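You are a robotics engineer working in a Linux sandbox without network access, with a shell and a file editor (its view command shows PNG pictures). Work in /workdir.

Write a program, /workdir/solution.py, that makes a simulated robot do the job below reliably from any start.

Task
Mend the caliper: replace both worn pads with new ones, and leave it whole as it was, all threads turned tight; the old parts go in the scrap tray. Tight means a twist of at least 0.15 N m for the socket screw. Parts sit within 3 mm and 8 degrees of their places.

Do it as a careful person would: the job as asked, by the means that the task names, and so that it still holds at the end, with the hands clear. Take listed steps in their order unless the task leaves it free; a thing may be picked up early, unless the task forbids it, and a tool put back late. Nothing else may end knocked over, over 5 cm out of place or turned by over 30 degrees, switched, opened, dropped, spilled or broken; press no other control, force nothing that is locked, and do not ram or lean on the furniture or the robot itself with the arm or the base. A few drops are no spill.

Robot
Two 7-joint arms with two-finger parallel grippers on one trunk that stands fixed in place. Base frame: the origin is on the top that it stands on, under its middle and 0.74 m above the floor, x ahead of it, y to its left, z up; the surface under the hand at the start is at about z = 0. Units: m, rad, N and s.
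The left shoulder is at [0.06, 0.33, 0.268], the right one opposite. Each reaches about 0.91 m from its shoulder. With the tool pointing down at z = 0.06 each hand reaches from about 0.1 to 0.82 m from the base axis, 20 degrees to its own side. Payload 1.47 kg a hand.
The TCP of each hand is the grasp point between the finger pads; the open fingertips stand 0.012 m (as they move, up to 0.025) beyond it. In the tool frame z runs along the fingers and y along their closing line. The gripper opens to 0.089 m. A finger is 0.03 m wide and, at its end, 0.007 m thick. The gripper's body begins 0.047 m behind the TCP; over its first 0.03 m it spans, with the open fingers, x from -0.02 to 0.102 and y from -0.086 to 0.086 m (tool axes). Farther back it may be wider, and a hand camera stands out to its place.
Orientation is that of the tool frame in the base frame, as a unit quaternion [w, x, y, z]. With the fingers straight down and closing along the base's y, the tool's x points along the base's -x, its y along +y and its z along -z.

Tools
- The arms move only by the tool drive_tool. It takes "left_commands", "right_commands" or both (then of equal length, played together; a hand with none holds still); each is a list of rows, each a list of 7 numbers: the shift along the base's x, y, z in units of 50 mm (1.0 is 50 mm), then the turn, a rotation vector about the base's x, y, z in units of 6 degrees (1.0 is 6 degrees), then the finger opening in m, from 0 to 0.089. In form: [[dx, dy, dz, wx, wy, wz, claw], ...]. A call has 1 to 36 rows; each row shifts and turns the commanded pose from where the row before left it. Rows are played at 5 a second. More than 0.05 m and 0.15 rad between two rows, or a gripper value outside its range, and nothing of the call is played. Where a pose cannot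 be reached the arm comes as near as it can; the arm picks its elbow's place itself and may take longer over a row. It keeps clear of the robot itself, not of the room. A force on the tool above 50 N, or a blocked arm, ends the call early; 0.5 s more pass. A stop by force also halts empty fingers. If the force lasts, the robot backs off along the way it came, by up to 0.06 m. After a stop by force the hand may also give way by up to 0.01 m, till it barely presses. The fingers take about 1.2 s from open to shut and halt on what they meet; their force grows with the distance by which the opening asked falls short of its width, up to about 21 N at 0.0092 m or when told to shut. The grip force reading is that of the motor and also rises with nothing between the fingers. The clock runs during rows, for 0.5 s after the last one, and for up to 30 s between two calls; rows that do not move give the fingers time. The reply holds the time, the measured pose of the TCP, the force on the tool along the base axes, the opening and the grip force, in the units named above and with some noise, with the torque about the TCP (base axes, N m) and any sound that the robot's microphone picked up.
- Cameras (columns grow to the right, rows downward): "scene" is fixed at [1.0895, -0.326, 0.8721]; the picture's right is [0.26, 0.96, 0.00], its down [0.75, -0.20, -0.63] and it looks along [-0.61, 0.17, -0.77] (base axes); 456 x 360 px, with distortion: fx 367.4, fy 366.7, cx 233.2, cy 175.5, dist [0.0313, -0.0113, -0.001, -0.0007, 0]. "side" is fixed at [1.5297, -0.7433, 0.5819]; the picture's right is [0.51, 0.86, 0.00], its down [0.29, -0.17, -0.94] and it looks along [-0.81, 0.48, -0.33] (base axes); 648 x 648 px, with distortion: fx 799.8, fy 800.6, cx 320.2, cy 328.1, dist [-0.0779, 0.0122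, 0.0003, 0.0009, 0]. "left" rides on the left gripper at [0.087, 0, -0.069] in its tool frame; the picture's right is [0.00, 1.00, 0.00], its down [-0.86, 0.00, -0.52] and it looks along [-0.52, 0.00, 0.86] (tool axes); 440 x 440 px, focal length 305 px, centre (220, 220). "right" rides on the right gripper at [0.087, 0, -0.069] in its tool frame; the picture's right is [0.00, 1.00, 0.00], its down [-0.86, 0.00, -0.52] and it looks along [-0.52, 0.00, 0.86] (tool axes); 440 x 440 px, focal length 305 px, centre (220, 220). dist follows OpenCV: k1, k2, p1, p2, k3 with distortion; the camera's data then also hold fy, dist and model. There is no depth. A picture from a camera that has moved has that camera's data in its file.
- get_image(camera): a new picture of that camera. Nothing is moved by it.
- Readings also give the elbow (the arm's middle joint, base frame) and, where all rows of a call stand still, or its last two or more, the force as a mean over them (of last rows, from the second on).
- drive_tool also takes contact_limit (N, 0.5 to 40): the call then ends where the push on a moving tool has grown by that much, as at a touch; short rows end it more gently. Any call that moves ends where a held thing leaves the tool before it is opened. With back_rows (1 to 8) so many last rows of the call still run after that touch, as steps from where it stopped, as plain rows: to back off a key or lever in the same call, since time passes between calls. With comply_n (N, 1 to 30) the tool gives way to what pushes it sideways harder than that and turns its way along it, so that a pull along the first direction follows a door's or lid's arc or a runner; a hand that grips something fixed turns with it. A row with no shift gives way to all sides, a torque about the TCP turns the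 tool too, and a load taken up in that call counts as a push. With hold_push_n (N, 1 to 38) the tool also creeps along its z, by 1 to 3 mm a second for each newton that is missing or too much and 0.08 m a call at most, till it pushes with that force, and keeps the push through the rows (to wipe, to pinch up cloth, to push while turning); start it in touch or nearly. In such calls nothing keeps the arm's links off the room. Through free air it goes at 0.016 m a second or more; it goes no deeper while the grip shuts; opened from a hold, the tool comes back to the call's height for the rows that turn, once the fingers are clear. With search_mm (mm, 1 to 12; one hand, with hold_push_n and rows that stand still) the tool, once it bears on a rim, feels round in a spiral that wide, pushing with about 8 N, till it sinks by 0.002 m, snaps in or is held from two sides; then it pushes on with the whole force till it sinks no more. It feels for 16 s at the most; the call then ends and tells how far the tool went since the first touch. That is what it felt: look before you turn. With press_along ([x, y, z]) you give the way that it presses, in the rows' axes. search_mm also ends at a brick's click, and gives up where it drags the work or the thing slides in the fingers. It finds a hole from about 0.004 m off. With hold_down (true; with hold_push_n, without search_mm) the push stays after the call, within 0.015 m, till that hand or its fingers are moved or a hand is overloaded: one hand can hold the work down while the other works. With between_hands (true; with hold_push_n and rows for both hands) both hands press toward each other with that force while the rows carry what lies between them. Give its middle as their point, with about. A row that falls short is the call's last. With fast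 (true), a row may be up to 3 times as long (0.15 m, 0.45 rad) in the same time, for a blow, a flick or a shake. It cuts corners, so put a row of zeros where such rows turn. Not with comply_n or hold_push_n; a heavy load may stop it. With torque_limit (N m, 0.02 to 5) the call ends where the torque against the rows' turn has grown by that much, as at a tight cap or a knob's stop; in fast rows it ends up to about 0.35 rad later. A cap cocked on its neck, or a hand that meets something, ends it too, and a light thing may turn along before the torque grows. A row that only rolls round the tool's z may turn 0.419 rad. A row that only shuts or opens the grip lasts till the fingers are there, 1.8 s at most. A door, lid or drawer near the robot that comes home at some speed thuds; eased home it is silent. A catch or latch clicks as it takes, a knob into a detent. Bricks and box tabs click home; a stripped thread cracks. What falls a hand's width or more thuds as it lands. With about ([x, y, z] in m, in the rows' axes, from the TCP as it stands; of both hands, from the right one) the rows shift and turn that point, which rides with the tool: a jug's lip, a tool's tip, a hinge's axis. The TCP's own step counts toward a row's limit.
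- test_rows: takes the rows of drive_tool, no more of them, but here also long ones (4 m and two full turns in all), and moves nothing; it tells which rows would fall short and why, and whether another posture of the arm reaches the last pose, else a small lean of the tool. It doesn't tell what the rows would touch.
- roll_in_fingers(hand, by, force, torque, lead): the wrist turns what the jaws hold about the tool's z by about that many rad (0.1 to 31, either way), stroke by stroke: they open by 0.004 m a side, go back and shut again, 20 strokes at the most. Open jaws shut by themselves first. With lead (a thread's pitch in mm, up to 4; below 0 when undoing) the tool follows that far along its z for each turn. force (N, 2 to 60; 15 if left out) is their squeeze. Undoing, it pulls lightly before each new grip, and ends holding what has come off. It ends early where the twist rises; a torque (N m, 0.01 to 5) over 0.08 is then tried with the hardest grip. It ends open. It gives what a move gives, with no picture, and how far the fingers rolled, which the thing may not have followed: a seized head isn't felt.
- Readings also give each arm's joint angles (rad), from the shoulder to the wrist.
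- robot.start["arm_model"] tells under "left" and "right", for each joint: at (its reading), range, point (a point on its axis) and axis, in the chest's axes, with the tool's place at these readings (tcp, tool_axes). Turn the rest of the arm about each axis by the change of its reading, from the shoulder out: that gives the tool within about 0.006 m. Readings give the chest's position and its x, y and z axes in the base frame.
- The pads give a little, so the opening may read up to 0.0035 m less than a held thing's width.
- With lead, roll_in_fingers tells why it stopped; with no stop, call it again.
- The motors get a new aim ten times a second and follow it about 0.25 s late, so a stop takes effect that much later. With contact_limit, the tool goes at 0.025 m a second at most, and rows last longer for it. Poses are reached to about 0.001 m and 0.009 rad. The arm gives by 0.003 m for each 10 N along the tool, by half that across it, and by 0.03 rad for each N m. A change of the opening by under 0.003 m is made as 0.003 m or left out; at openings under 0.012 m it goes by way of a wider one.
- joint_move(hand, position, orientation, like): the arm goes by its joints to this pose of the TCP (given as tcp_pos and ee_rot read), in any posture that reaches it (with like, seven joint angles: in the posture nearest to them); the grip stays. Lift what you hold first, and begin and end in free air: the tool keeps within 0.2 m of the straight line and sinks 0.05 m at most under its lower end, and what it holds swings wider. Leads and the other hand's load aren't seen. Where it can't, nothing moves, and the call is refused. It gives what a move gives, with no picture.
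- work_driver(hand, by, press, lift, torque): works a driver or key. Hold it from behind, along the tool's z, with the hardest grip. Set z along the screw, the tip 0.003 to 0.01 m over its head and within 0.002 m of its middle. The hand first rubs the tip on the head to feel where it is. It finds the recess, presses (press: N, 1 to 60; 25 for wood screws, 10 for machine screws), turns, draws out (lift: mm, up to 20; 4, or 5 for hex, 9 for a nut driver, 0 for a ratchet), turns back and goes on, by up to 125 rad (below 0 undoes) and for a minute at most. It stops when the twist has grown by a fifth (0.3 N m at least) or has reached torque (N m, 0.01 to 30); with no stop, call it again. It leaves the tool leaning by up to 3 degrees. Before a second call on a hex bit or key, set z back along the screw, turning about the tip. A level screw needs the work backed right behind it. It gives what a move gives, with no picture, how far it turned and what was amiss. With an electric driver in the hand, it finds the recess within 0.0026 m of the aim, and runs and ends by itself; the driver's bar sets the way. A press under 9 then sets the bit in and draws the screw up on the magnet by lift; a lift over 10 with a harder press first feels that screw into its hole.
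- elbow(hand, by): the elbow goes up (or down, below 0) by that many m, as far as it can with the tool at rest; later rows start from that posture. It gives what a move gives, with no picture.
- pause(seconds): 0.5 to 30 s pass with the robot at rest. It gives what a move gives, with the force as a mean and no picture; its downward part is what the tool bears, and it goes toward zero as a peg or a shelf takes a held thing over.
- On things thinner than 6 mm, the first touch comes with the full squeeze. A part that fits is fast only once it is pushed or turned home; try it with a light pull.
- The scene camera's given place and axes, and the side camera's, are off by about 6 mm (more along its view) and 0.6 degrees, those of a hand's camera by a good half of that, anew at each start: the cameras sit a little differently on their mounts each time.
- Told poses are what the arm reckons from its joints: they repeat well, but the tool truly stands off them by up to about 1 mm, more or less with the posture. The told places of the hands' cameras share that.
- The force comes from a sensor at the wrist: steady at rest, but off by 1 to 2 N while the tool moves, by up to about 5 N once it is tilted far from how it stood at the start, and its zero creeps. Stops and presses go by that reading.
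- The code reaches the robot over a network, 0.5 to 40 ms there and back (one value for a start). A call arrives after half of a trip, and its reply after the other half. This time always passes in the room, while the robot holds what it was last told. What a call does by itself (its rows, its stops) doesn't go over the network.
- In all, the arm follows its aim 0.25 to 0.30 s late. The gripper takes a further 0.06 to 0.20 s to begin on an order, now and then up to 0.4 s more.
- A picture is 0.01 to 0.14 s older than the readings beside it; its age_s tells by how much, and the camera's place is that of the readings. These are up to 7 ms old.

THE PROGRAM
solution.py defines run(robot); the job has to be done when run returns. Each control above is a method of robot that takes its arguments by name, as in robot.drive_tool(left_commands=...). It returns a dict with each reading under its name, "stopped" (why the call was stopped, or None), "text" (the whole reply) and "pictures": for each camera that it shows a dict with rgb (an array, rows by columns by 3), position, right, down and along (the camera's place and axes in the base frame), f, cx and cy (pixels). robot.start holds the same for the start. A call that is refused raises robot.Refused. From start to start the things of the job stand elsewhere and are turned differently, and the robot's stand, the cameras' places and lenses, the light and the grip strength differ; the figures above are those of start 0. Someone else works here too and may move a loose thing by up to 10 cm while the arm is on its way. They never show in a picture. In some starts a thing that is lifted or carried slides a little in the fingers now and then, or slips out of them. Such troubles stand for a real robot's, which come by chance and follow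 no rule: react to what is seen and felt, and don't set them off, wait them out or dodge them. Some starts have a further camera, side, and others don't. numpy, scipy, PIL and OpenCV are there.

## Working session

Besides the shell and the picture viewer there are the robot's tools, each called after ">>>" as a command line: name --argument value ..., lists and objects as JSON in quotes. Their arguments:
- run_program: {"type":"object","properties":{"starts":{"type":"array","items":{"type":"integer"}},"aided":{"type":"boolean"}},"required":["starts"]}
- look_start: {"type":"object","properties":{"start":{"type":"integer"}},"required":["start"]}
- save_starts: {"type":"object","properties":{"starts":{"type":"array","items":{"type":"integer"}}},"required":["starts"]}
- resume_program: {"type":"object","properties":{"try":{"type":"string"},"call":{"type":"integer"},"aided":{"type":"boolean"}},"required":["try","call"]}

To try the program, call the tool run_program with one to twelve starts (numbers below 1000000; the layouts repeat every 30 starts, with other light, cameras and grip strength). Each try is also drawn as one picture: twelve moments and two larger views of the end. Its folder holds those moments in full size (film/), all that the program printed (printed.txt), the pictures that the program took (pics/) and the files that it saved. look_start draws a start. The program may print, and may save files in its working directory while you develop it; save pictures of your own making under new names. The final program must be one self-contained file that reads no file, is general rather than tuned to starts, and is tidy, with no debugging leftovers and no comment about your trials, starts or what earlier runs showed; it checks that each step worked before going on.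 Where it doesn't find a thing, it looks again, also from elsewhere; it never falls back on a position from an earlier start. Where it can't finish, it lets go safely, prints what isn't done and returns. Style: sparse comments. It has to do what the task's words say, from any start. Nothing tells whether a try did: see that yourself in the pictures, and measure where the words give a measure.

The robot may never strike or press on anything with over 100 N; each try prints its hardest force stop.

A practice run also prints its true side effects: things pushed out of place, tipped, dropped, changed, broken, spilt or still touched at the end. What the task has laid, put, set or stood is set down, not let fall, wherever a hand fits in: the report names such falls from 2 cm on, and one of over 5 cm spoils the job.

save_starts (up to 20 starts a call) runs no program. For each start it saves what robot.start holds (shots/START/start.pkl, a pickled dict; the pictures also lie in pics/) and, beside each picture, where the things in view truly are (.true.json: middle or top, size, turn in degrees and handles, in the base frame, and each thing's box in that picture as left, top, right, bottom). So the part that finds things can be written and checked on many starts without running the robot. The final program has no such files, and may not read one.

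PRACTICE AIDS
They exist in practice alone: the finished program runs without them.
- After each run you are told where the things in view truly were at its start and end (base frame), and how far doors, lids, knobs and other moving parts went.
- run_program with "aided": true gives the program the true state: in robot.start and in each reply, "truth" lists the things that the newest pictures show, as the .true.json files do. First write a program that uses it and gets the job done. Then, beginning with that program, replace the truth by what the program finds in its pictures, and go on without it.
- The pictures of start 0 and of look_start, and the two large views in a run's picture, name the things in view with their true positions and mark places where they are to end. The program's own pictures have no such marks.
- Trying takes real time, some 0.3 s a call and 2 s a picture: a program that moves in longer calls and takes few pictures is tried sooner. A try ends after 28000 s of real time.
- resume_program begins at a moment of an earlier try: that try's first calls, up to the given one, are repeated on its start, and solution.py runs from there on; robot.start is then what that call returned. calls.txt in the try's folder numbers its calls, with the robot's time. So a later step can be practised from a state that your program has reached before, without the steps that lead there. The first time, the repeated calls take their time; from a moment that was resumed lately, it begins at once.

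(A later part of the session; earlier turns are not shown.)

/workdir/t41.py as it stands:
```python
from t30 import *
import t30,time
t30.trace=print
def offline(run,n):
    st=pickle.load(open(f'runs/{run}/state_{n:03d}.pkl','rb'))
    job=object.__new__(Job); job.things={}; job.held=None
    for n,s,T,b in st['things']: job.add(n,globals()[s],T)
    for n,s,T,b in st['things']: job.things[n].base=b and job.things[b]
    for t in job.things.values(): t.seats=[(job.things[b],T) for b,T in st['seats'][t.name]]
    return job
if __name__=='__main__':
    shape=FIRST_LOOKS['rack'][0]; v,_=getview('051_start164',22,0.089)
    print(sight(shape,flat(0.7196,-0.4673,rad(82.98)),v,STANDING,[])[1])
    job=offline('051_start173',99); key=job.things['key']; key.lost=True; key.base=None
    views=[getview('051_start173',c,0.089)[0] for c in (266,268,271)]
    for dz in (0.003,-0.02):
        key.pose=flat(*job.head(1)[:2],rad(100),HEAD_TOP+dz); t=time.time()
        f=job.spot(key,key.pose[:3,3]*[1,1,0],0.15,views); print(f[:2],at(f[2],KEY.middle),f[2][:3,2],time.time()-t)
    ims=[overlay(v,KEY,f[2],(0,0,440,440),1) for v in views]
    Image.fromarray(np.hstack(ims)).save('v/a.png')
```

```bash
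cd /workdir && cat src/40_arm.py src/50_bench.py; cat build.py e4.py e12.py lg.sh rg.sh
```

```text
# ---------------------------------------------------------------- the arm

class Trouble(Exception):
    """A step did not work."""


class Stuck(Trouble):
    """A part does not come out of its place."""


class Unturned(Trouble):
    """A screw does not follow the key."""


OPEN = 0.089
BENCH = box(-500, 1500, -1200, 1200, -100, 0)
TRUNK = [box(-55, 55, -55, 55, 0, 150), box(-70, 25, -25, 25, 150, 500), box(-140, 0, -25, 25, 500, 1000)]
ARM_BASES = [box(-10, 130, 260, 400, 0, 330), box(-10, 130, -400, -260, 0, 330)]
OTHER_ARM = {'right': box(-40, 200, 240, 900, 0, 750), 'left': box(-40, 200, -900, -240, 0, 750)}


def tip_at(opening):
    """How far the fingertips stand beyond the TCP."""
    return np.interp(opening, (0.025, 0.04, 0.06, 0.075, 0.089), (0.0253, 0.0243, 0.0214, 0.0177, 0.0125))


@cache
def hand_balls(opening):
    """Balls that fill the fingers, the gripper's body and the camera, in the tool frame."""
    side, tip = opening / 2 / MM, tip_at(opening) / MM
    finger = [(x, side + 3.3, tip - up, 3.2) for x in (-11.7, -6, 0, 6, 11.7) for up in (3.2, 8, 13)]
    finger += [(x, side + 6, tip - up, 6) for x in (-9, 0, 9) for up in (21, 29, 37)]
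    finger += [(x, side + y, tip - up, r) for x in (-6, 6) for y, up, r in ((10, 46, 10), (17, 54, 10), (24, 62, 11))]
    finger += [(0, side / 2 + 32, -60, 20), (0, 25, -85, 32)]
    body = [(-8, 0, -64, 15), (10, 0, -64, 15), (28, 0, -64, 15),
            (0, 0, -125, 52), (0, 0, -175, 47), (83, 0, -82, 30), (60, 0, -110, 28)]
    return np.array(finger + [(x, -y, z, r) for x, y, z, r in finger] + body) * MM


def finger_boxes(opening):
    side, tip = opening / 2 / MM, tip_at(opening) / MM
    blocks = twinned('y', (-17, 17, side - 1.5, side + 9, tip - 45, tip + 1.5),
                     (-17, 17, side, side + 14, tip - 45, tip - 13), (-18, 18, side - 6, side + 40, -80, tip - 37))
    return [box(*b) for b in blocks]


def balls_at(T, balls):
    return np.c_[at(T, balls[:, :3]), balls[:, 3]]


class Arm:
    """One arm: its readings, its kinematics and its moves."""

    def __init__(self, robot, side):
        self.robot, self.side = robot, side
        model = robot.start['arm_model'][side]
        chest = pose(robot.start['chest position'], np.transpose(robot.start['chest axes']))
        self.zero, self.limits = np.array(model['at']), np.array(model['range'])
        self.points, self.axes = at(chest, model['point']), np.array(model['axis']) @ chest[:3, :3].T
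        self.axes /= norm(self.axes, axis=1, keepdims=True)
        self.shoulder = self.points[1]
        self.mount = np.eye(4)
        self.note(robot.start)
        self.home, self.aim, self.claw = self.pose, self.pose, OPEN

    def note(self, reply):
        def reading(name):
            return np.array(reply[f'{self.side}_{name}'], float)

        self.pose = pose(reading('tcp_pos'), Rotation.from_quat(np.roll(reading('ee_rot'), -1)).as_matrix())
        self.joints, self.opening = reading('joint angles'), float(reading('opening'))
        self.force = reading('mean force' if f'{self.side}_mean force' in reply else 'wrist_force')
        self.moment = reading('moment')
        self.stopped = reply['stopped']
        return reply

    def chain(self, joints):
        """The tool's pose and each joint's point and axis at these angles."""
        T, points, axes = np.eye(4), [], []
        for point, axis, angle in zip(self.points, self.axes, joints - self.zero):
            points.append(T[:3, :3] @ point + T[:3, 3])
            axes.append(T[:3, :3] @ axis)
            R = turn(axis * angle)
            T = T @ pose(point - R @ point, R)
        return T @ self.home, np.array(points), np.array(axes)

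    def posture(self, T, seed=None, roll=2.7, pull=0.0):
        """Joint angles for the pose T with room to every limit, or None: those next to seed, or with the elbow up."""
        wrist = at(T, -0.247 * Z) - self.shoulder
        if norm(wrist) > 0.73:
            return None
        if seed is None:
            heading = np.arctan2(wrist[1], wrist[0]) * self.axes[0, 2]
            for bend in (0.8, -0.9):
                seed = np.array([heading, 2 * norm(wrist) - 0.8, 0, 3.4 - 2.8 * norm(wrist), 0, bend, 0])
                own, _, axes = self.chain(seed)
                seed[6] = yaw_of(inv(own) @ T) * (axes[6] @ own[:3, 2])
                joints = self.posture(T, seed, roll, 0.01)
                if joints is not None:
                    break
            return joints
        joints = np.array(seed, float)
        for _ in range(30):
            own, points, axes = self.chain(joints)
            miss = gap_between(own, T) * [1, 1, 1, 0.3, 0.3, 0.3]
            J = np.vstack([np.cross(axes, own[:3, 3] - points).T, 0.3 * axes.T, pull * np.eye(7)[2]])
            step = np.linalg.solve(J.T @ J + 1e-5 * np.eye(7), J.T @ np.r_[miss, -pull * joints[2]])
            joints += step / max(1, norm(step) / 0.5)
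            if norm(step) < 0.005:
                break
        joints[6] = wrap(joints[6])
        lo, hi = self.limits.T + [[0.06], [-0.06]]
        good = norm(miss) < 0.002 and (joints > lo).all() and (joints < hi).all()
        at_base = norm((points[4] - self.shoulder)[:2]) < 0.125 and points[4, 2] < self.shoulder[2]
        return joints if good and not at_base and abs(joints[6]) < roll and joints[3] > 0.7 else None

    def link_balls(self, joints):
        tool, points, axes = self.chain(joints)
        wrist, flange = points[4], at(tool, -0.247 * Z)
        root = wrist - axes[4] * (axes[4] @ (wrist - points[3]))
        bracket = self.shoulder - np.sign(self.shoulder[1]) * axes[1] * 0.085
        out = (points[2] - self.shoulder) * 0.42
        way = [bracket, bracket + out, self.shoulder + out, points[2], points[3], root, wrist, flange]
        radii = (0.05, 0.05, 0.051, 0.078, 0.07, 0.058, 0.066)
        return tool, np.array([np.r_[a + (b - a) * k / 4, r] for a, b, r in zip(way, way[1:], radii) for k in range(5)])

    def jump(self, T, joints, splits=3):
        """Goes by the joints to the pose T in the given posture; in two halves if that swings wide or is refused."""
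        middle = (self.joints + joints) / 2
        halfway = self.chain(middle)[0]
        if not splits or norm(halfway[:3, 3] - (self.pose + T)[:3, 3] / 2) < 0.17:
            quaternion = np.roll(Rotation.from_matrix(T[:3, :3]).as_quat(), 1)
            with suppress(self.robot.Refused):
                self.note(self.robot.joint_move(hand=self.side, position=T[:3, 3].tolist(),
                                                orientation=quaternion.tolist(), like=list(map(float, joints))))
                self.aim = self.pose if self.stopped else T
                return
            trace('refused', splits, self.joints, joints)
        if not splits:
            return self.follow([self.chain(between)[0] for between in np.linspace(self.joints, joints, 6)[1:-1]] + [T])
        self.jump(halfway, middle, splits - 1)
        if not self.stopped:
            self.jump(T, joints, splits - 1)

    def follow(self, poses):
        self.play([step for A, B in zip([self.aim] + poses, poses) for step in self.leg(A, B)])

    def play(self, steps, **options):
        """Plays steps, each a pose and an opening. True if nothing stopped them."""
        for first in range(0, len(steps), 36):
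            poses, claws = zip(*steps[first:first + 36])
            rows = [(gap_between(A, B) / np.repeat([0.05, rad(6)], 3)).tolist() + [float(claw)]
                    for A, B, claw in zip((self.aim,) + poses, poses, claws)]
            reply = self.note(self.robot.drive_tool(**{f'{self.side}_commands': rows}, **options))
            self.aim, self.claw = poses[-1], claws[-1]
            if self.stopped or 'out of reach' in reply['text']:
                self.aim = self.pose
                return False
        return True

    def leg(self, A, B, step=0.035, claw=None):
        """Steps on the straight way from A to B."""
        gap = gap_between(A, B)
        count = int(np.ceil(max(norm(gap[:3]) / step, norm(gap[3:]) / 0.14, 1e-6) - 1e-9))
        return [(nudged(A, gap * k / count), self.claw if claw is None else claw) for k in range(1, count + 1)]

    def roll(self, A, angle, step=0.4):
        """Steps that turn A about the upright through its TCP."""
        count = int(np.ceil(abs(angle) / step))
        return [(nudged(A, np.r_[0, 0, 0, 0, 0, angle * k / count]), self.claw) for k in range(1, count + 1)]

    def move(self, T, step=0.035, claw=None, **options):
        return self.play(self.leg(self.aim, T, step, claw), **options)

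    def grip(self, claw):
        return self.play([(self.aim, claw)] * 2)

    def rest(self):
        return self.play([(self.aim, self.claw)] * 3)

    def settle(self, T, point, within):
        """Trims the arm's pose until a point that rides with the tool is where T puts it."""
        for _ in range(4):
            miss = at(T, point) - at(self.pose, point)
            if norm(miss[:2]) < within or norm(miss) > 0.006:
                break
            trace('  settle', miss * 1000)
            self.aim = pose(at(self.pose, point) - at(self.aim, point)) @ self.aim
            self.play([(T, self.claw)] * 2)

    def view(self):
        picture = self.robot.get_image(camera=self.side)['pictures'][self.side]
        return View(picture, self.mount, placed(self.pose, finger_boxes(self.opening)))

# ---------------------------------------------------------------- finding things and getting about

class Thing:
    def __init__(self, name, shape, T, base=None):
        self.name, self.shape, self.pose, self.base = name, shape, T, base
        self.lost, self.fell = False, False
        self.seats = [(base, inv(base.pose) @ T)] if base else []

    def root(self):
        return self.base.root() if self.base else self


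def filled(shape, part, seats):
    for T in seats:
        shape = shape.joined(part, T)
    return shape


# how each thing looks at the start: shape, then the tint, height and width of its boldest patch, and its symmetry
FIRST_LOOKS = {
    'caliper': (CALIPER.joined(filled(BAR, SCREW, SCREWS_IN_BAR), BAR_SEAT), 'red', 0.08, 0.16, 180),
    'leaflet': (LEAFLET, 'red', 0.1, 0.3, 360),
    'tray': (TRAY, 'orange', 0.01, 0.17, 90),
    'holder': (HOLDER.joined(KEY, KEY_IN_HOLDER), 'yellow', 0.092, 0.05, 360),
    'rack': (filled(RACK, NEW_PAD, PADS_IN_RACK), 'blue', 0.05, 0.09, 360),
}
CAMERA_IN_TOOL = pose((0.087, 0, -0.069), turn(Y * -0.545) @ turn(Z * np.pi / 2))


class Bench:
    """What is known of the things on the bench, and the ways to look at them and to move among them."""

    def __init__(self, robot):
        self.robot = robot
        self.arms = [Arm(robot, side) for side in ('left', 'right')]
        self.things, self.strays, self.far, self.near, self.shunned = {}, set(), [], [], []
        self.held, self.hold, self.grasp = None, None, None

    def add(self, name, shape, T, base=None):
        self.things[name] = Thing(name, shape, base.pose @ T if base else T, base)
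        return self.things[name]

    def shift(self, thing, T):
        """Gives a thing a new pose; what sits in it goes along."""
        for other in self.things.values():
            if other.base is thing:
                self.shift(other, T @ inv(thing.pose) @ other.pose)
        thing.pose = T

    def boxes(self, *skip):
        """The boxes of all things but those to skip, the held one where the hand has it."""
        if self.held:
            self.held.pose = self.arm.pose @ self.hold
        return [b for t in self.things.values() if t not in skip and not t.lost for b in placed(t.pose, t.shape.boxes)]

    def obstacles(self):
        leaflet, bar = self.things.get('leaflet'), self.things.get('bar')
        wide = placed(leaflet.pose, leaflet.shape.boxes) if leaflet else [box(215, 1100, -900, 900, 0, 270)]
        heads = placed(bar.pose, LOOSE_HEADS) if bar and not bar.base and bar is not self.held else []
        # a key that has slipped out may still stand in a screw
        standing = [b for t in self.things.values() if t.lost and t.shape is KEY for b in placed(t.pose, KEY.boxes)]
        return self.boxes(self.held, leaflet) + grown(wide, 0.008) + heads + grown(standing, 0.025) + [BENCH]

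    def gap(self, hands, links):
        """The least gap between balls of the hand or the arm and what stands around them."""
        around = self.obstacles() + TRUNK + [OTHER_ARM[self.arm.side]]
        return min(clearance(np.vstack([hands, links]), around), clearance(hands, ARM_BASES))

    def room(self, postures, opening, loaded=False):
        """The least gap round the arm in any of the postures."""
        hand = hand_balls(opening)
        if loaded and self.held:
            load = at(self.hold, self.held.shape.edges[::3, :3])
            hand = np.vstack([hand, np.c_[load, np.full(len(load), 0.004)]])
        tools, links = zip(*map(self.arm.link_balls, postures))
        return self.gap(np.vstack([balls_at(T, hand) for T in tools]), np.vstack(links))

    def stations(self, T, joints):
        """Poses over T, each with its posture, from which a swing may start or at which it may end."""
        found = [(0, T, joints)]
        inward = (self.arm.shoulder - T[:3, 3]) * [1, 1, 0]
        for rise in (0.04, 0.08, 0.13, 0.2, 0.29):
            for pull in (0, 0.4, 0.8):
                A = pose(Z * rise + inward / norm(inward) * rise * pull) @ T
                posture = self.arm.posture(A, joints, 3.0)
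                if posture is not None:
                    found.append((rise, A, posture))
                    break
        return found

    def path(self, A, first, B, last, straight):
        """Poses to pass and postures from A to B, by the joints or on the straight line. None if the arm can't follow."""
        postures = np.linspace(first, last, 16 if straight else 24)
        poses = [self.arm.chain(joints)[0] for joints in postures]
        if not straight:
            return ([A, B], postures) if min(T[2, 3] for T in poses) > min(A[2, 3], B[2, 3]) - 0.04 else None
        poses, postures = [pose(p, T[:3, :3]) for p, T in zip(np.linspace(A[:3, 3], B[:3, 3], 16), poses)], [first]
        for T in poses[1:]:
            postures.append(self.arm.posture(T, postures[-1], 3.05))
            if postures[-1] is None or abs(postures[-1][6] - postures[-2][6]) > 1:
                return None
        return [A] + poses[1:-1] + [B], np.vstack([postures, np.linspace(postures[-1], last, 5)[1:]])

    def route(self, T, opening):
        """A clear way from over the hand to over T: its poses and its last posture. None if there is none."""
        arm = self.arm
        goal = arm.posture(T, roll=2.9)
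        if goal is None or self.room([goal], opening) < -0.004:
            return None
        if np.abs(goal - arm.joints).max() < 0.3 and self.room(np.linspace(arm.joints, goal, 4)[1:], opening, True) > 0:
            return [arm.aim], None
        best = np.clip(self.room([arm.joints, goal], opening, True), -0.015, 0) - 0.002, None
        ways = itertools.product(self.stations(arm.aim, arm.joints), self.stations(T, goal), {False, bool(self.held)})
        for (_, A, first), (_, B, last), straight in sorted(ways, key=lambda way: way[0][0] + way[1][0] - 0.2 * way[2]):
            path = self.path(A, first, B, last, straight)
            if path:
                room = self.room(np.vstack([path[1], (arm.joints + first) / 2, (last + goal) / 2]), opening, True)
                if room > best[0] + 0.001:
                    best = room, (path[0], last)
                if room > 0.012:
                    break
        return best[1]

    def travel(self, T, claw=None, route=None):
        """Takes the hand to T through free air: up, across and down, and slowly if it carries something."""
        arm = self.arm
        route = route or self.route(T, max(arm.opening, claw or 0))
        if route is None:
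            self.shun(T, 'there is no clear way for the arm')
        poses, last = route
        if poses[0] is not arm.aim:
            arm.move(poses[0])
            self.check_move()
        trace('travel', bool(self.held), len(poses))
        if len(poses) > 2:
            arm.follow(poses[1:])
            self.check_move()
        if len(poses) == 2 or len(poses) > 2 and np.abs(arm.joints - last).max() > 0.12:
            arm.jump(poses[-1], last)
            self.check_move()
        if len(poses) > 1 and np.abs(arm.joints - last).max() > 0.12:
            goal = arm.posture(T, arm.joints, 3.05)
            trace('other posture', arm.joints, last, goal)
            if goal is None or self.room([goal], arm.opening) < -0.004:
                self.shun(T, 'the arm has come into an awkward posture')
        if not np.allclose(arm.aim, T) or claw not in (None, arm.claw):
            arm.move(T, claw=claw)
        self.check_move(T)

    def approach(self, T, by, claw=None):
        """Moves straight to T if that is close, else travels to the pose by first."""
        gap = gap_between(self.arm.aim, T)
        if norm(gap[:2]) > 0.04 or abs(gap[2]) > 0.07 or norm(gap[3:]) > 0.25:
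            self.travel(by, claw)
        if norm(gap_between(self.arm.aim, T) / spread_of(1, 1, 1, 1, 1, 1)) > 1:
            self.arm.move(T)
            self.check_move(T)

    def rise(self, height, step=0.035):
        """Takes the hand straight up to that height, if it is lower."""
        if height > self.arm.aim[2, 3]:
            self.arm.move(raised(self.arm.aim, height - self.arm.aim[2, 3]), step)
            self.check_move()

    def lose(self, part, reason):
        part.base, part.lost = None, True
        raise Trouble(f'the {part.name} {reason}')

    def check_hold(self):
        arm, part = self.arm, self.held
        if part and (arm.opening < max(self.grasp.width - 0.0045, MM) or 'left the tool' in (arm.stopped or '')):
            part.pose, part.fell, self.held = arm.pose @ self.hold, True, None
            self.lose(part, 'has slipped out of the fingers')

    def check_move(self, goal=None):
        arm = self.arm
        self.check_hold()
        if arm.stopped:
            self.shun(arm.pose if goal is None else goal, f'the arm was stopped: {arm.stopped}')
        if goal is not None and norm((arm.pose - goal)[:3, 3]) > 0.008:
            arm.aim = arm.pose
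            self.shun(goal, 'the arm fell short of its place')

    def shun(self, T, reason):
        """Gives up on a tool pose, so that the next plans prefer others."""
        self.shunned.append(T)
        raise Trouble(reason)

    def dislike(self, T):
        return 2 * sum(norm(gap_between(other, T) / spread_of(100, 100, 200, 25, 25, 25)) < 1 for other in self.shunned)

    def look(self, target, distance, avoid=()):
        """A picture of a point from that distance, from a bearing unlike those of the views to avoid."""
        choices = []
        for yaw, tilt in itertools.product(rad(np.arange(0, 360, 30)), rad((0, 15, 30, -15))):
            T = flat(0, 0, yaw) @ DOWN @ spin(Y * tilt)
            camera = T @ CAMERA_IN_TOOL
            T = pose(target - at(camera, np.array([0, -0.12, 1]) * distance)) @ T
            joints = self.arm.posture(T)
            if joints is not None:
                alike = sum(max(camera[:3, 0] @ view.camera[:3, 0], 0) for view in avoid)
                effort = 0.3 * np.abs(joints - self.arm.joints).max() + abs(tilt - 0.3) + self.dislike(T)
                choices.append((effort + 2 * alike, T, joints))
        for _, T, joints in sorted(choices, key=lambda choice: choice[0]):
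            route = self.room([joints], self.arm.opening, True) > 0.015 and self.route(T, self.arm.opening)
            if route:
                self.travel(T, route=route)
                return self.arm.view()
        return None

    def fixed_views(self):
        names = [name for name in self.robot.start['pictures'] if name not in ('left', 'right')]
        return [View(self.robot.get_image(camera=name)['pictures'][name]) for name in names]

    def guesses(self, name, views):
        """Poses on the bench that a thing may have, each with its score, the best first."""
        shape, tint, height, width, period = FIRST_LOOKS[name]
        step = max(0.009, width / 18)
        region = (self.things['caliper'].pose[:2, 3], 0.55) if self.things else ((0.6, 0), 0.8)
        found = []
        for x, y in likely_spots(views, tint, height, width, *region):
            _, T = scan(shape, yawed(flat(x, y, 0), np.arange(0, period, 12)),
                        grid(X, Y, max(0.045, width * 0.45), step), views, blur=step)
            found.append(scan(shape, yawed(T, np.arange(-9, 10, 3)), grid(X, Y, 0.016, 0.004), views, blur=0.006))
        return sorted(found, key=lambda pair: -pair[0])

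    def find_caliper(self):
        """Finds the caliper, picks the arm for it and parks the other one."""
        self.far = [View(picture) for picture in self.robot.start['pictures'].values()]
        for self.arm in self.arms:
            self.rise(0.42)
        score, T = self.guesses('caliper', self.far)[0]
        if score < 0.55:
            for self.arm in self.arms:
                self.far += filter(None, [self.look(np.array([0.45, self.arm.shoulder[1] * 0.8, 0]), 0.55)])
                self.park()
            self.far += self.fixed_views()
            score, T = self.guesses('caliper', self.far)[0]
        if score < 0.4:
            raise Trouble('the caliper is not to be seen')
        self.add('caliper', CALIPER, T)
        self.arm, worker = sorted(self.arms, key=lambda arm: -norm(arm.shoulder - T[:3, 3]))
        self.park()
        self.arm = worker

    def overviews(self):
        """Yields the sets of views to search in: first those at hand, then more from round the caliper."""
        for k, (x, y) in enumerate(((0, 0), (0.27, 0), (-0.27, 0), (0, 0.27), (0, -0.27), (0.3, 0.25), (-0.3, -0.25))):
            if k >= len(self.near):
                self.near.append(self.look(at(self.things['caliper'].pose, (x, y, 0)), 0.55, [*filter(None, self.near)]))
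                self.far += self.fixed_views() if k == 0 else []
            if k == len(self.near) - 1:
                yield [*filter(None, self.near)]
                yield [*filter(None, self.near)] + self.far

    def find_leaflet(self):
        for views in self.overviews():
            score, T = self.guesses('leaflet', views)[0]
            trace('leaflet', len(views), score, T[:2, 3], np.degrees(yaw_of(T)))
            if score > 0.6:
                return self.add('leaflet', LEAFLET, T)
        raise Trouble('the leaflet is not to be seen')

    def find(self, name):
        """Tries the likely places of a thing, each with a look from close by."""
        shape, tried = FIRST_LOOKS[name][0], []
        for views in self.overviews():
            for score, T in self.guesses(name, views):
                if score < 0.5 or any(norm(T[:3, 3] - other) < 0.05 for other in tried):
                    continue
                tried.append(T[:3, 3])
                view = self.look(T[:3, 3], 0.33)
                if view:
                    _, T = search(shape, yawed(T, np.arange(0, 360, 10)), [view], 0.06, self.boxes())
                    ways = [search(shape, [way], [view], 0.024, self.boxes())[1] for way in yawed(T, (0, 180))]
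                    fits = [sight(shape, way, view, STANDING, self.boxes()) for way in ways]
                    T, share = max(fits, key=lambda fit: fit[1])
                    trace('find', name, len(views), score, tried[-1], [round(float(f[1]), 2) for f in fits], T[:2, 3], np.degrees(yaw_of(T)))
                    if share > 0.55:
                        return self.add(name, shape, T)
        raise Trouble(f'the {name} is not to be seen')

    def park(self):
        side = np.sign(self.arm.shoulder[1])
        T = flat(0.2, side * 0.64, np.pi + side * 1.15, 0.45) @ DOWN
        if norm(self.arm.pose[:3, 3] - T[:3, 3]) > 0.2:
            self.arm.jump(T, self.arm.posture(T))
            self.check_move()

    def calibrate(self):
        """Finds how the hand camera sits on its mount, from views of the caliper all round."""
        caliper, arm = self.things['caliper'], self.arm
        heading = np.arctan2(*(caliper.pose[:3, 3] - arm.shoulder)[1::-1])
        for height in (0.24, 0.22):
            way = 1 if arm.joints[6] * arm.axes[6, 2] > 0 else -1
            poses = [pose(caliper.pose[:3, 3]) @ flat(0, 0, heading) @ flat(0, y, np.pi + way * angle, height) @ DOWN
                     for y, angle in ((-0.04, 2.1), (0.04, 0.7), (-0.04, -0.7), (0.04, -2.1))]
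            self.travel(poses[0])
            views = [arm.view()]
            for T in poses[1:]:
                steps = arm.roll(arm.aim, gap_between(arm.aim, T)[5])
                arm.play(steps + arm.leg(steps[-1][0], T) + [(T, arm.claw)])
                self.check_move()
                views.append(arm.view())
            result = mount_from(FIRST_LOOKS['caliper'][0], caliper.pose, views)
            if result:
                arm.mount, caliper.pose = result
                return
        raise Trouble('the hand camera could not be gauged')
import sys,glob,base64,re
src=''.join(open(f).read() for f in sorted(glob.glob('src/*.py')))
if len(sys.argv)>1 and sys.argv[1]!='final':
    src+=open('devtail.py').read()
    if len(sys.argv)>2: src+='\nBLOB=%r\n'%base64.b64encode(open(sys.argv[2],'rb').read()).decode()
    src+=open(sys.argv[1]).read()
else:
    src=re.sub(r' as trouble:\n(\s*trace\()',r':\n\1',src)
    src=''.join(l for l in src.splitlines(True) if not re.match(r'\s*trace\(',l))
    assert 'trace' not in src
compile(src,'s','exec'); open('solution.py','w').write(src); print(src.count('\n'),'lines')
def run(robot): dev_run(robot)
def run(robot):
    job, tag = load_state(Job, robot, BLOB); arm = job.arm; _LAST['n'] = 392
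    arm.aim = arm.pose; arm.claw = 0
    p = job.things['new pad 2']; p.lost = True; p.base = None; p.pose = arm.pose @ inv(PAD_GRIPS[0].tool)
    job.attempt(job.recover)
    name, step = job.steps()[tag]; job.attempt(step); print('DONE')
#!/bin/bash
# condensed log
grep -v -e '> stopped.*TOUCH' -e '   drawn' -e 'TRUE \(leaflet\|brake cal\|pad holder\|scrap tray\|key holder\)' $(ls runs/$1/log.txt runs/$1/printed.txt 2>/dev/null | head -1) | sed -E 's/ \[0\.[0-9]+, 0\.[0-9]+, 0\.[0-9]+\]$//; s/stopped in row [0-9]+ \(\w+ hand\): TOUCHu/T/; s/  +/ /g' | cut -c1-${2:-170}
#!/bin/bash
./lg.sh $1 ${4:-230} | awk -v a=$2 -v b=$3 '{ if ($1 ~ /^\[[0-9]+$/) { n=substr($1,2)+0 } if (n>=a && n<=b) print }'
```

```bash
cd /workdir && cat devtail.py; ls runs/076_start241 | head -50; ./rg.sh 076_start241 335 470 200 | grep -v -e '> ' | head -120
```

```text
# ---- development only
import pickle, base64, traceback, time as _time
np.set_printoptions(precision=4, suppress=True, linewidth=200)
_LAST = {}
def trace(*a):
    out = []
    for x in a:
        if isinstance(x, np.ndarray) and x.shape == (6,): x = np.round(x * 1000, 1)
        if isinstance(x, (float, np.floating)): x = round(float(x), 4)
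        if isinstance(x, str) and x.startswith('stopped in row'): x = x[:70].replace('the force on the tool changed by as m', 'TOUCH')
        out.append(x)
    head = '[%d %.0fs]' % (_LAST.get('n', 0), _LAST.get('t', 0))
    with open('log.txt', 'a') as f: print(head, *out, file=f)
    if str(a[0]) in ('TROUBLE', 'FORCED DROP') and _LAST.get('said') != str(out):
        _LAST['said'] = str(out); print(head, *out)
class Spy:
    def __init__(s, robot, extra=None):
        s._r = robot; s.Refused = robot.Refused; s.start = dict(extra or {}); s.start.update(robot.start)
        if extra: s.start['pictures'] = extra['pictures']
    def __getattr__(s, k):
        f = getattr(s._r, k)
        def g(**kw):
            r = f(**kw); _LAST['n'] = _LAST.get('n', 0) + 1; _LAST['t'] = r.get('t', _LAST.get('t', 0))
            for t in (r.get('truth') or []) if k == 'get_image' else []:
                if 'centre' in t:
                    key = (t['name'], tuple(t['centre']), t.get('yaw'))
                    if key not in _LAST.setdefault('seen', set()):
                        _LAST['seen'].add(key); _LAST['n'] > 16 and trace('     TRUE', t['name'], t['centre'], t.get('yaw'), t.get('size'))
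            ex = [l for l in r['text'].split('\n') if l and not l.startswith(('left_', 'right_', 'chest', 't:', 'stops so far', 'hardest press', 'left joints', 'right joints'))]
            hp = [l for l in r['text'].split('\n') if l.startswith('hardest press')]
            if hp and hp != _LAST.get('hp'): _LAST['hp'] = hp; trace('TROUBLE', 'ARM PRESS', hp[0])
            if ex and k != 'get_image': trace('  <%s>' % k, ' | '.join(ex)[:330].replace('the force on the tool changed by as much as was asked; the commanded pose now lies on the row\'s line, as far along as the tool got', 'TOUCH'))
            return r
        return g
SHAPES = {k: v for k, v in globals().items() if isinstance(v, Shape)}
def save_state(job, tag):
    name = lambda s: next(k for k, v in SHAPES.items() if v is s)
    st = dict(n=_LAST['n'], side=job.arm.side, mount=job.arm.mount, home=job.arm.home, claw=job.arm.claw, aim=job.arm.aim,
              things=[(t.name, name(t.shape), t.pose, t.base and t.base.name) for t in job.things.values()],
              seats={t.name: [(b.name, T) for b, T in t.seats] for t in job.things.values()}, lost=[t.name for t in job.things.values() if t.lost], held=job.held and job.held.name, hold=job.hold, grasp=tuple(getattr(job, 'grasp', ()) or ()), tag=tag,
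              start={k: (v if k != 'pictures' else dict.fromkeys(v)) for k, v in job.robot.start.items() if k in ('arm_model', 'pictures')})
    pickle.dump(st, open('state_%03d.pkl' % _LAST['n'], 'wb')); trace('STATE', tag)
def load_state(cls, robot, blob):
    st = pickle.loads(base64.b64decode(blob)); _LAST['n'] = st['n']
    job = cls(Spy(robot, st['start'])); job.arm = a = [a for a in job.arms if a.side == st['side']][0]
    a.mount, a.home, a.claw, a.aim = st['mount'], st['home'], st['claw'], st['aim']
    for n, s, T, b in st['things']: job.add(n, SHAPES[s], T)
    for n, s, T, b in st['things']: job.things[n].base = b and job.things[b]
    job.held, job.hold = st['held'] and job.things[st['held']], st['hold']
    for t in job.things.values():
        t.seats = [(job.things[b], T) for b, T in st['seats'][t.name]] if 'seats' in st else [(t.base, inv(t.base.pose) @ t.pose)] if t.base else []
    for n in st.get('lost', ()): job.things[n].lost = True
    if len(st['grasp']) == 5: job.grasp = Grip(*st['grasp'])
    return job, st['tag']

def dev_run(robot, stop=99):
    if 'BLOB' in globals():
        job, tag = load_state(Job, robot, BLOB); first = 0 if isinstance(tag, str) else tag
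    else:
        job = Job(Spy(robot)); job.attempt(job.prepare); first = 0; save_state(job, 0)
        for t in job.things.values(): trace(t.name, t.pose[:3, 3], np.degrees(yaw_of(t.pose)))
    try:
        for k, (name, step) in list(enumerate(job.steps()))[first:stop]:
            trace('=====', k, name); _LAST['step'] = k; job.attempt(step); save_state(job, k + 1)
        job.withdraw(); print('ALL DONE')
    except Exception:
        trace(traceback.format_exc()); print(traceback.format_exc()[-300:]); job.arm.view(); job.fixed_views()
calls.txt
film
film.png
log.txt
pics
printed.txt
solution.py
state_024.pkl
state_079.pkl
state_162.pkl
state_170.pkl
state_186.pkl
state_205.pkl
state_220.pkl
state_239.pkl
state_259.pkl
state_277.pkl
state_295.pkl
state_313.pkl
state_335.pkl
[335 609s] locate caliper 0.9339 [-0.1 -0.1 0.7 1.2 -0.7 1.3]
[335 609s] inspect spring 2 0.871 [ 0.4 -0.3 -0.1 -11.6 11.7 8.3]
[335 609s] fitted spring 2 [ 0.8 -0.2 0.8 -12.9 15.3 3.6]
[335 609s] STATE 12
[335 609s] ===== 12 fit the bar
[335 609s] take bar 0.024 [ 0. 0. -1.] [ 0.2827 -0.425 0.1089]
[335 609s] travel False 2
[338 612s] locate bar 0.8741 [ 0.2 -0.5 0.3 0.1 0.9 3.2]
[340 613s] locate bar 0.8741 [-0.1 0.4 -0.3 0.1 0.7 -0.4]
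[342 617s] gripped 0.0239 [-0. -0.4 -0.1 1.8 0.7 -0.8] [0.2 0.5 0.28]
[344 620s] travel True 16
[345 622s] TROUBLE the bar has slipped out of the fingers
[347 627s] travel False 1
[349 628s] travel False 2
[351 631s] travel False 2
[353 636s] spot bar [(0.0, 0.0), (0.61, 0.38), (0.61, 0.38), (1.19, 0.5), (0.72, 0.42), (0.98, 0.35), (1.77, 0.89), (0.94, 0.58)]
[353 636s] travel False 2
[355 641s] travel False 2
[356 643s] other posture [-0.45 0.059 -0.136 2.236 0.01 0.852 2.552] [-0.5858 0.0552 -0. 2.2384 0.0012 0.8478 2.5543] [-0.4506 0.0558 -0.1363 2.2383 0.0113 0.8478 2.5468]
[357 643s] travel False 2
[359 648s] spot bar [(0.0, 0.0), (1.16, 0.44), (0.96, 0.32), (1.74, 0.84), (0.71, 0.35)]
[359 648s] hunt bar 1.7378 0.8439 None [ 0.4418 -0.5794 0.0094] [[0.65, -0.76, -0.0], [-0.76, -0.65, -0.0], [-0.0, 0.0, -1.0]]
[359 648s] take bar 0.024 [0. 0. 1.] [ 0.4202 -0.5927 0.0325]
[359 648s] travel False 2
[362 656s] locate bar 0.8228 [-0.3 -0.4 0.3 -0.9 1. 1.8]
[364 657s] locate bar 0.9114 [ 0.1 -0.1 0.6 -1.5 1.7 0.1]
[366 660s] gripped 0.0239 [ 0. -0. 0. 3.2 -3.6 -1.5] [0.1 0.48 0.29]
[369 663s] gauge bar 0.8511 [-0.2 -0.1 -0.8 1. -1.3 3.8] 0.0239
[369 663s] travel True 16
[371 668s] gauge bar 0.8085 [ 0.1 -0.2 -1. 0.2 -4.8 3.9] 0.0239
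[372 668s] settle [ 0.6973 -0.6208 -0.7252]
[374 675s] lowered bar -0.0039 None [ 1.8 1.2 -1. ] [ 0.3 0.4 -3.9 2.2 -0.8 2.9]
[377 679s] travel False 2
[379 681s] travel False 2
[381 684s] travel False 2
[383 687s] spot bar [(0.0, 0.0), (1.33, 0.57), (0.9, 0.31), (1.78, 0.92)]
[383 687s] travel False 2
[385 692s] travel False 2
[387 695s] travel False 2
[388 698s] other posture [-0.609 0.07 -0.141 2.234 0.339 0.929 -2.014] [-0.7457 0.0649 0.0002 2.2384 0.3219 0.9219 -1.9995] [-0.607 0.0657 -0.1401 2.2377 0.3328 0.9247 -2.0078]
[389 698s] spot bar [(0.0, 0.0), (1.19, 0.47), (0.78, 0.19), (1.69, 0.8), (0.85, 0.44)]
[389 698s] hunt bar 1.6891 0.8033 None [ 0.4291 -0.5662 0.0097] [[-0.39, -0.92, 0.0], [-0.92, 0.39, -0.0], [-0.0, -0.0, -1.0]]
[389 698s] take bar 0.024 [-0. 0. 1.] [ 0.4397 -0.5925 0.0325]
[389 698s] travel False 2
[390 708s] other posture [-0.435 0.059 -0.134 2.318 0.014 0.766 -0.176] [-0.5675 0.0585 -0. 2.3193 -0.0028 0.764 -0.1647] [-0.4342 0.059 -0.1338 2.3193 0.0086 0.764 -0.1732]
[392 709s] locate bar 0.8101 [-0. -0.1 0.2 0.5 1.3 0.8]
[394 710s] locate bar 0.8987 [-0.1 0.6 -0.3 0.2 0.8 0.3]
[396 714s] gripped 0.0239 [ 0.2 0.7 -0.4 -3. 0.2 -2.4] [0.08 0.19 0.31]
[399 717s] gauge bar 0.8298 [-0. -0. -0.1 -0.6 -5.9 2.1] 0.0239
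[399 717s] travel True 16
[401 721s] gauge bar 0.766 [ 0.2 0. -0.2 0.1 -8.1 0.7] 0.0239
[402 722s] settle [ 0.438 -1.0523 0.1684]
[403 723s] settle [ 0.6323 0.1512 -0.0302]
[405 730s] lowered bar -0.0045 None [ 1.8 0.4 -0.9] [ 0.7 -0.1 -4.5 0. 0.6 2.2]
[408 734s] travel False 2
[410 736s] travel False 2
[412 739s] travel False 2
[414 742s] spot bar [(0.0, 0.0), (1.3, 0.54), (0.94, 0.34), (1.78, 0.9)]
[414 742s] travel False 1
[416 747s] travel False 2
[418 750s] travel False 2
[420 753s] spot bar [(0.0, 0.0), (1.17, 0.45), (0.65, 0.32), (0.79, 0.2), (1.74, 0.85), (0.84, 0.43)]
[420 753s] hunt bar 1.7357 0.8456 None [ 0.4483 -0.5741 0.0095] [[0.39, 0.92, -0.0], [0.92, -0.39, 0.0], [0.0, -0.0, -1.0]]
[420 753s] take bar 0.024 [ 0. -0. 1.] [ 0.4398 -0.5926 0.0325]
[420 753s] travel False 2
[423 764s] locate bar 0.8481 [-0. 0.1 0.3 0.6 1.3 0.8]
[425 765s] locate bar 0.9114 [-0.4 0.2 -0.1 0.4 1.1 -0.5]
[427 769s] gripped 0.0239 [-0.5 0.1 -0.6 -0.5 -2.5 -3.5] [0.38 0.39 0.64]
[430 772s] gauge bar 0.766 [-0.4 -0.1 -0.5 -0.5 -8.7 5.6] 0.0239
[430 772s] travel True 16
[433 780s] gauge bar 0.766 [-0.3 -0. -0.9 -0.5 -8.9 3.1] 0.0239
[434 781s] settle [-0.2224 0.5132 -0.3642]
[436 788s] lowered bar -0.0045 None [ 1.9 -0.2 0.1] [-0.2 0.4 -4.5 -1.5 -1.2 3.1]
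[439 792s] travel False 2
[441 794s] travel False 2
[443 796s] travel False 2
[445 799s] spot bar [(0.0, 0.0), (1.32, 0.57), (1.05, 0.43), (1.77, 0.9)]
[445 799s] travel False 2
[447 804s] travel False 2
[449 807s] travel False 2
[451 812s] spot bar [(0.0, 0.0), (1.17, 0.45), (0.68, 0.35), (0.84, 0.24), (1.73, 0.84), (0.93, 0.53)]
[451 812s] hunt bar 1.7318 0.8371 None [ 0.4493 -0.5661 0.0096] [[0.45, 0.89, -0.0], [0.89, -0.45, 0.0], [-0.0, -0.0, -1.0]]
[451 812s] take bar 0.024 [-0. -0. 1.] [ 0.4592 -0.6123 0.0325]
[451 812s] travel False 2
[454 823s] locate bar 0.8734 [-0.1 0.1 -0. 0. -0. 0.7]
[456 824s] locate bar 0.9114 [ 0.1 0.4 0.4 1.3 2.4 -0.2]
[458 827s] gripped 0.0239 [ 0.9 0.5 -0.7 -1. -2.7 0. ] [0.58 0.09 0.58]
[461 830s] gauge bar 0.8085 [ 0.1 -0.3 -0.3 1.6 -2.8 3.6] 0.0239
[461 830s] travel True 16
[464 838s] gauge bar 0.8298 [ 0.3 -0.1 -0.7 -0.5 -4.8 3.5] 0.0239
[465 839s] settle [-0.4634 0.5883 -0.4683]
[466 840s] settle [ 0.9275 -0.1184 0.6167]
[467 841s] settle [-0.2666 -0.4207 0.0162]
[468 842s] settle [-0.2666 -0.4207 0.0162]
[470 848s] lowered bar -0.0042 None [ 2. 0.6 -1.1] [-0.4 -0.2 -4.2 0.7 -2.3 -1.1]
```

```bash
cd /workdir && sed -n 336,348p runs/076_start241/calls.txt | cut -c1-260; ./rg.sh 076_start241 342 346 400; ls runs/076_start241/pics | sed -n 60,90p | tr '\n' ' '; cat pic.py; cat th.sh; cat off.py
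```

```text
336 611.0 s joint_move
337 612.0 s drive_tool
338 612.0 s get_image
339 613.0 s drive_tool
340 613.0 s get_image
341 615.5 s drive_tool
342 616.9 s drive_tool
343 618.8 s drive_tool
344 619.7 s drive_tool
345 622.3 s drive_tool
346 624.5 s drive_tool
347 626.6 s drive_tool
348 628.0 s drive_tool
[342 617s] gripped 0.0239 [-0. -0.4 -0.1 1.8 0.7 -0.8] [0.2 0.5 0.28]
[344 620s] travel True 16
[345 622s] <drive_tool> stopped in row 10 (right hand): the held thing left the tool; the comm
[345 622s] TROUBLE the bar has slipped out of the fingers
1038_right.png 1041_right.json 1041_right.png 1048_right.json 1048_right.png 1050_right.json 1050_right.png 1052_right.json 1052_right.png 1054_right.json 1054_right.png 1056_right.json 1056_right.png 1058_right.json 1058_right.png 1062_right.json 1062_right.png 1064_right.json 1064_right.png 1069_right.json 1069_right.png 1072_right.json 1072_right.png 1080_right.json 1080_right.png 1082_right.json 1082_right.png 1084_right.json 1084_right.png 1086_right.json 1086_right.png import sys,glob
def pics(run):
    calls=[int(l.split()[0]) for l in open(f'runs/{run}/calls.txt') if 'get_image' in l]
    fs=sorted(glob.glob(f'runs/{run}/pics/*.png'),key=lambda f:int(f.split('/')[-1].split('_')[0]))
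    return dict(zip(calls[::-1],fs[::-1]))
if __name__=='__main__':
    from mont import mont
    P=pics(sys.argv[1]); mont([P[int(c)] for c in sys.argv[4:]],'v/a.png',int(sys.argv[2]),float(sys.argv[3]))
#!/bin/bash
# th.sh state.pkl SEED "names"
( echo "SEED = $2; NAMES = $3; XMAX = ${4:-0.75}"; cat e8.py ) > e_tmp.py
if [ "$1" = - ]; then python3 build.py e_tmp.py; else python3 build.py e_tmp.py $1; fi
from t41 import *
import t30
t30.trace=lambda *a:None
np.set_printoptions(precision=2,suppress=True,linewidth=200)
def full(run,n):
    job=offline(run,n); st=pickle.load(open(f'runs/{run}/state_{n:03d}.pkl','rb'))
    s=pickle.load(open(sorted(glob.glob('shots/*/start.pkl'))[0],'rb')); s=dict(s); s['arm_model']=st['start']['arm_model']
    class R: start=s; Refused=Exception
    job.robot=R; job.arms=[Arm(R,k) for k in ('left','right')]; a=job.arm=[a for a in job.arms if a.side==st['side']][0]
    a.mount,a.home,a.claw,a.aim=st['mount'],st['home'],st['claw'],st['aim']; a.pose=a.aim; a.joints=a.posture(a.aim,roll=3); job.strays=set(); job.shunned=[]; job.hold=job.grasp=None
    return job
```

```bash
cd /workdir && python3 pic.py 076_start241 3 1.2 340 349 351 355 357 359
```

```text
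(no output)
```

View /workdir/v/a.png

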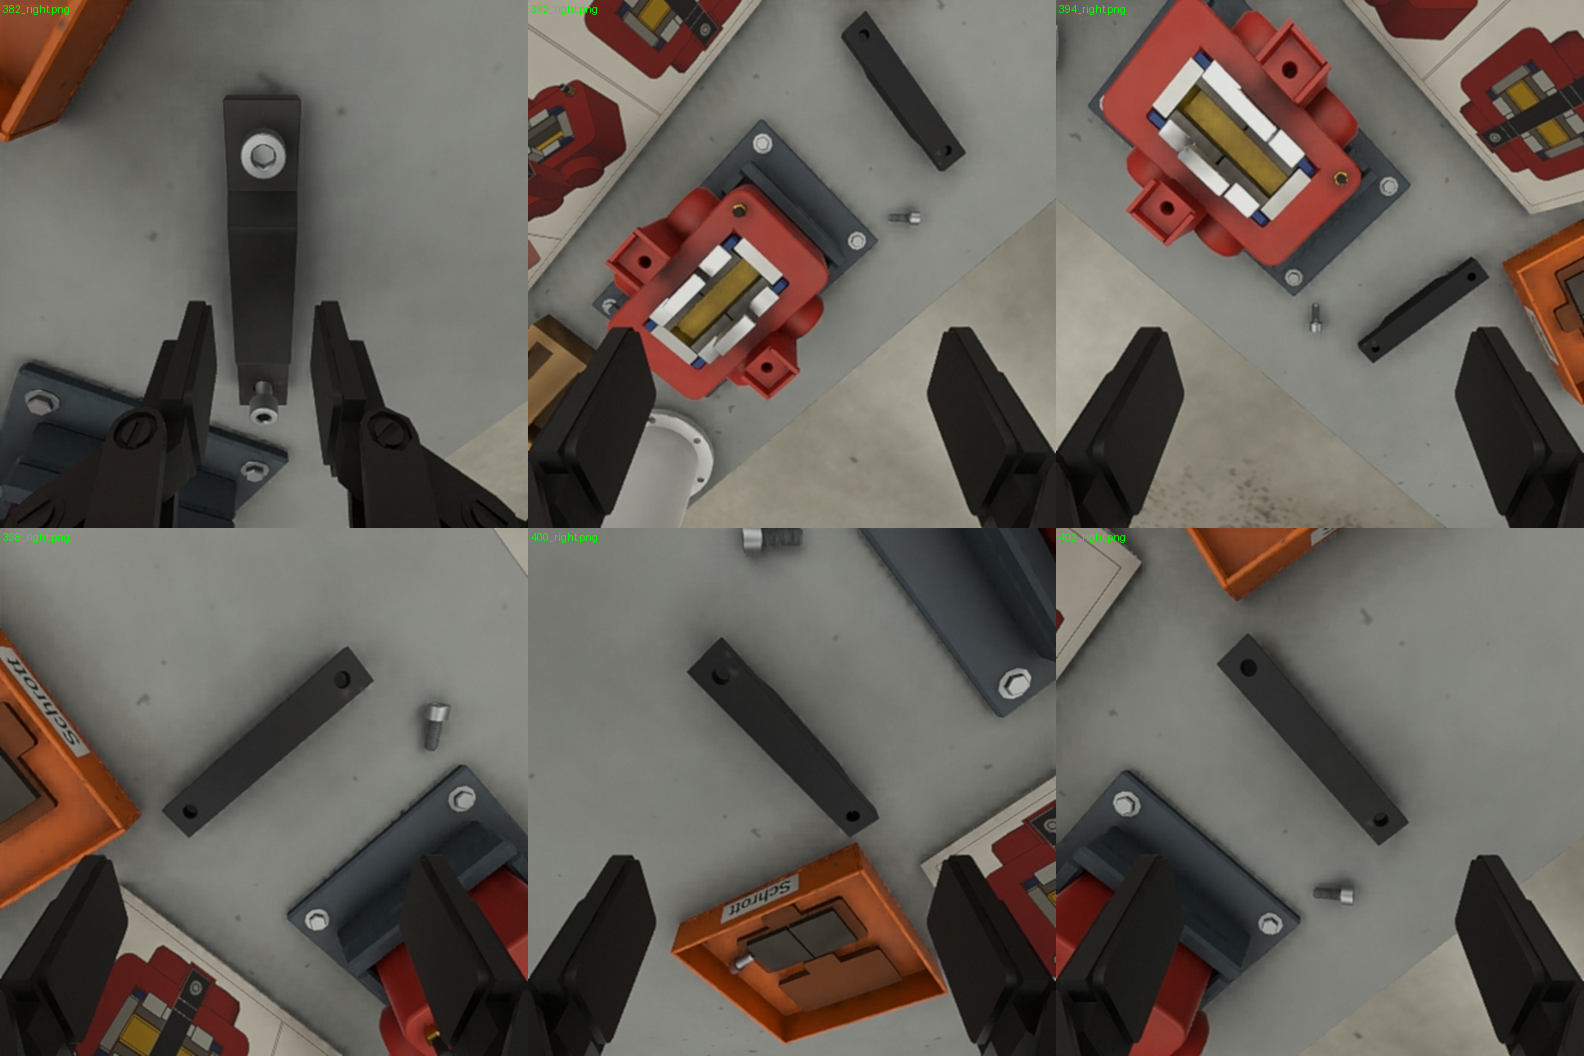

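```bash
cd /workdir && for d in runs/0[4-7]*_start*; do [ -f $d/printed.txt ] || continue; s=$(grep -h 'TROUBLE.*slipped' $d/printed.txt | sed -E 's/\[([0-9]+) .*TROUBLE the (.*) has slipped.*/\2@\1/' | tr '\n' ';'); f=$(grep -c 'FORCED' $d/printed.txt); ok=$(grep -c 'ALL DONE\|^DONE' $d/printed.txt); [ -n "$s" ] && echo "$(basename $d) forced=$f ok=$ok $s"; done; ls -d runs/0[4-7]*_start* | wc -l
```

```text
041_start6 forced=2 ok=0 key@35;key@84;
042_start159 forced=0 ok=1 bar@155;worn pad 1@227;spring 2@346;
042_start160 forced=0 ok=0 key@208;worn pad 1@370;key@506;
042_start161 forced=0 ok=0 key@117;
046_start163 forced=0 ok=0 key@131;
046_start165 forced=0 ok=1 bar@157;
046_start167 forced=0 ok=0 key@163;
051_start172 forced=0 ok=1 worn pad 2@214;
051_start173 forced=0 ok=0 key@262;
051_start176 forced=0 ok=1 bar@353;
051_start179 forced=0 ok=1 key@414;
054_start173 forced=0 ok=0 key@317;key@550;
060_start163 forced=0 ok=1 bar@328;
061_start191 forced=0 ok=0 worn pad 1@307;new pad 2@390;
061_start197 forced=0 ok=1 key@82;
062_start191 forced=0 ok=1 new pad 2@389;
065_start199 forced=0 ok=1 bar@192;
065_start201 forced=0 ok=0 key@371;
065_start210 forced=0 ok=1 worn pad 2@242;
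067_start210 forced=2 ok=0 worn pad 2@241;worn pad 2@302;worn pad 2@649;
068_start210 forced=1 ok=0 worn pad 2@243;
069_start210 forced=8 ok=0 worn pad 2@238;worn pad 2@265;worn pad 2@334;worn pad 2@447;worn pad 2@533;worn pad 2@591;worn pad 2@651;worn pad 2@998;worn pad 2@1129;
070_start212 forced=0 ok=1 key@128;
070_start217 forced=0 ok=1 bar@202;
070_start221 forced=0 ok=1 spring 2@241;
070_start222 forced=0 ok=1 spring 1@207;
071_start226 forced=0 ok=1 new pad 2@258;key@367;
071_start227 forced=0 ok=1 worn pad 2@240;
071_start229 forced=0 ok=1 spring 2@203;worn pad 2@276;
071_start239 forced=0 ok=0 key@506;
071_start245 forced=0 ok=1 key@166;key@298;worn pad 2@475;
075_start234 forced=0 ok=1 key@157;spring 1@477;
075_start238 forced=0 ok=0 worn pad 2@257;key@480;
075_start254 forced=0 ok=1 spring 1@586;
075_start299 forced=0 ok=0 bar@277;spring 2@461;
076_start241 forced=0 ok=0 bar@345;
076_start254 forced=0 ok=1 key@251;worn pad 2@413;
076_start299 forced=0 ok=1 spring 2@501;
131
```

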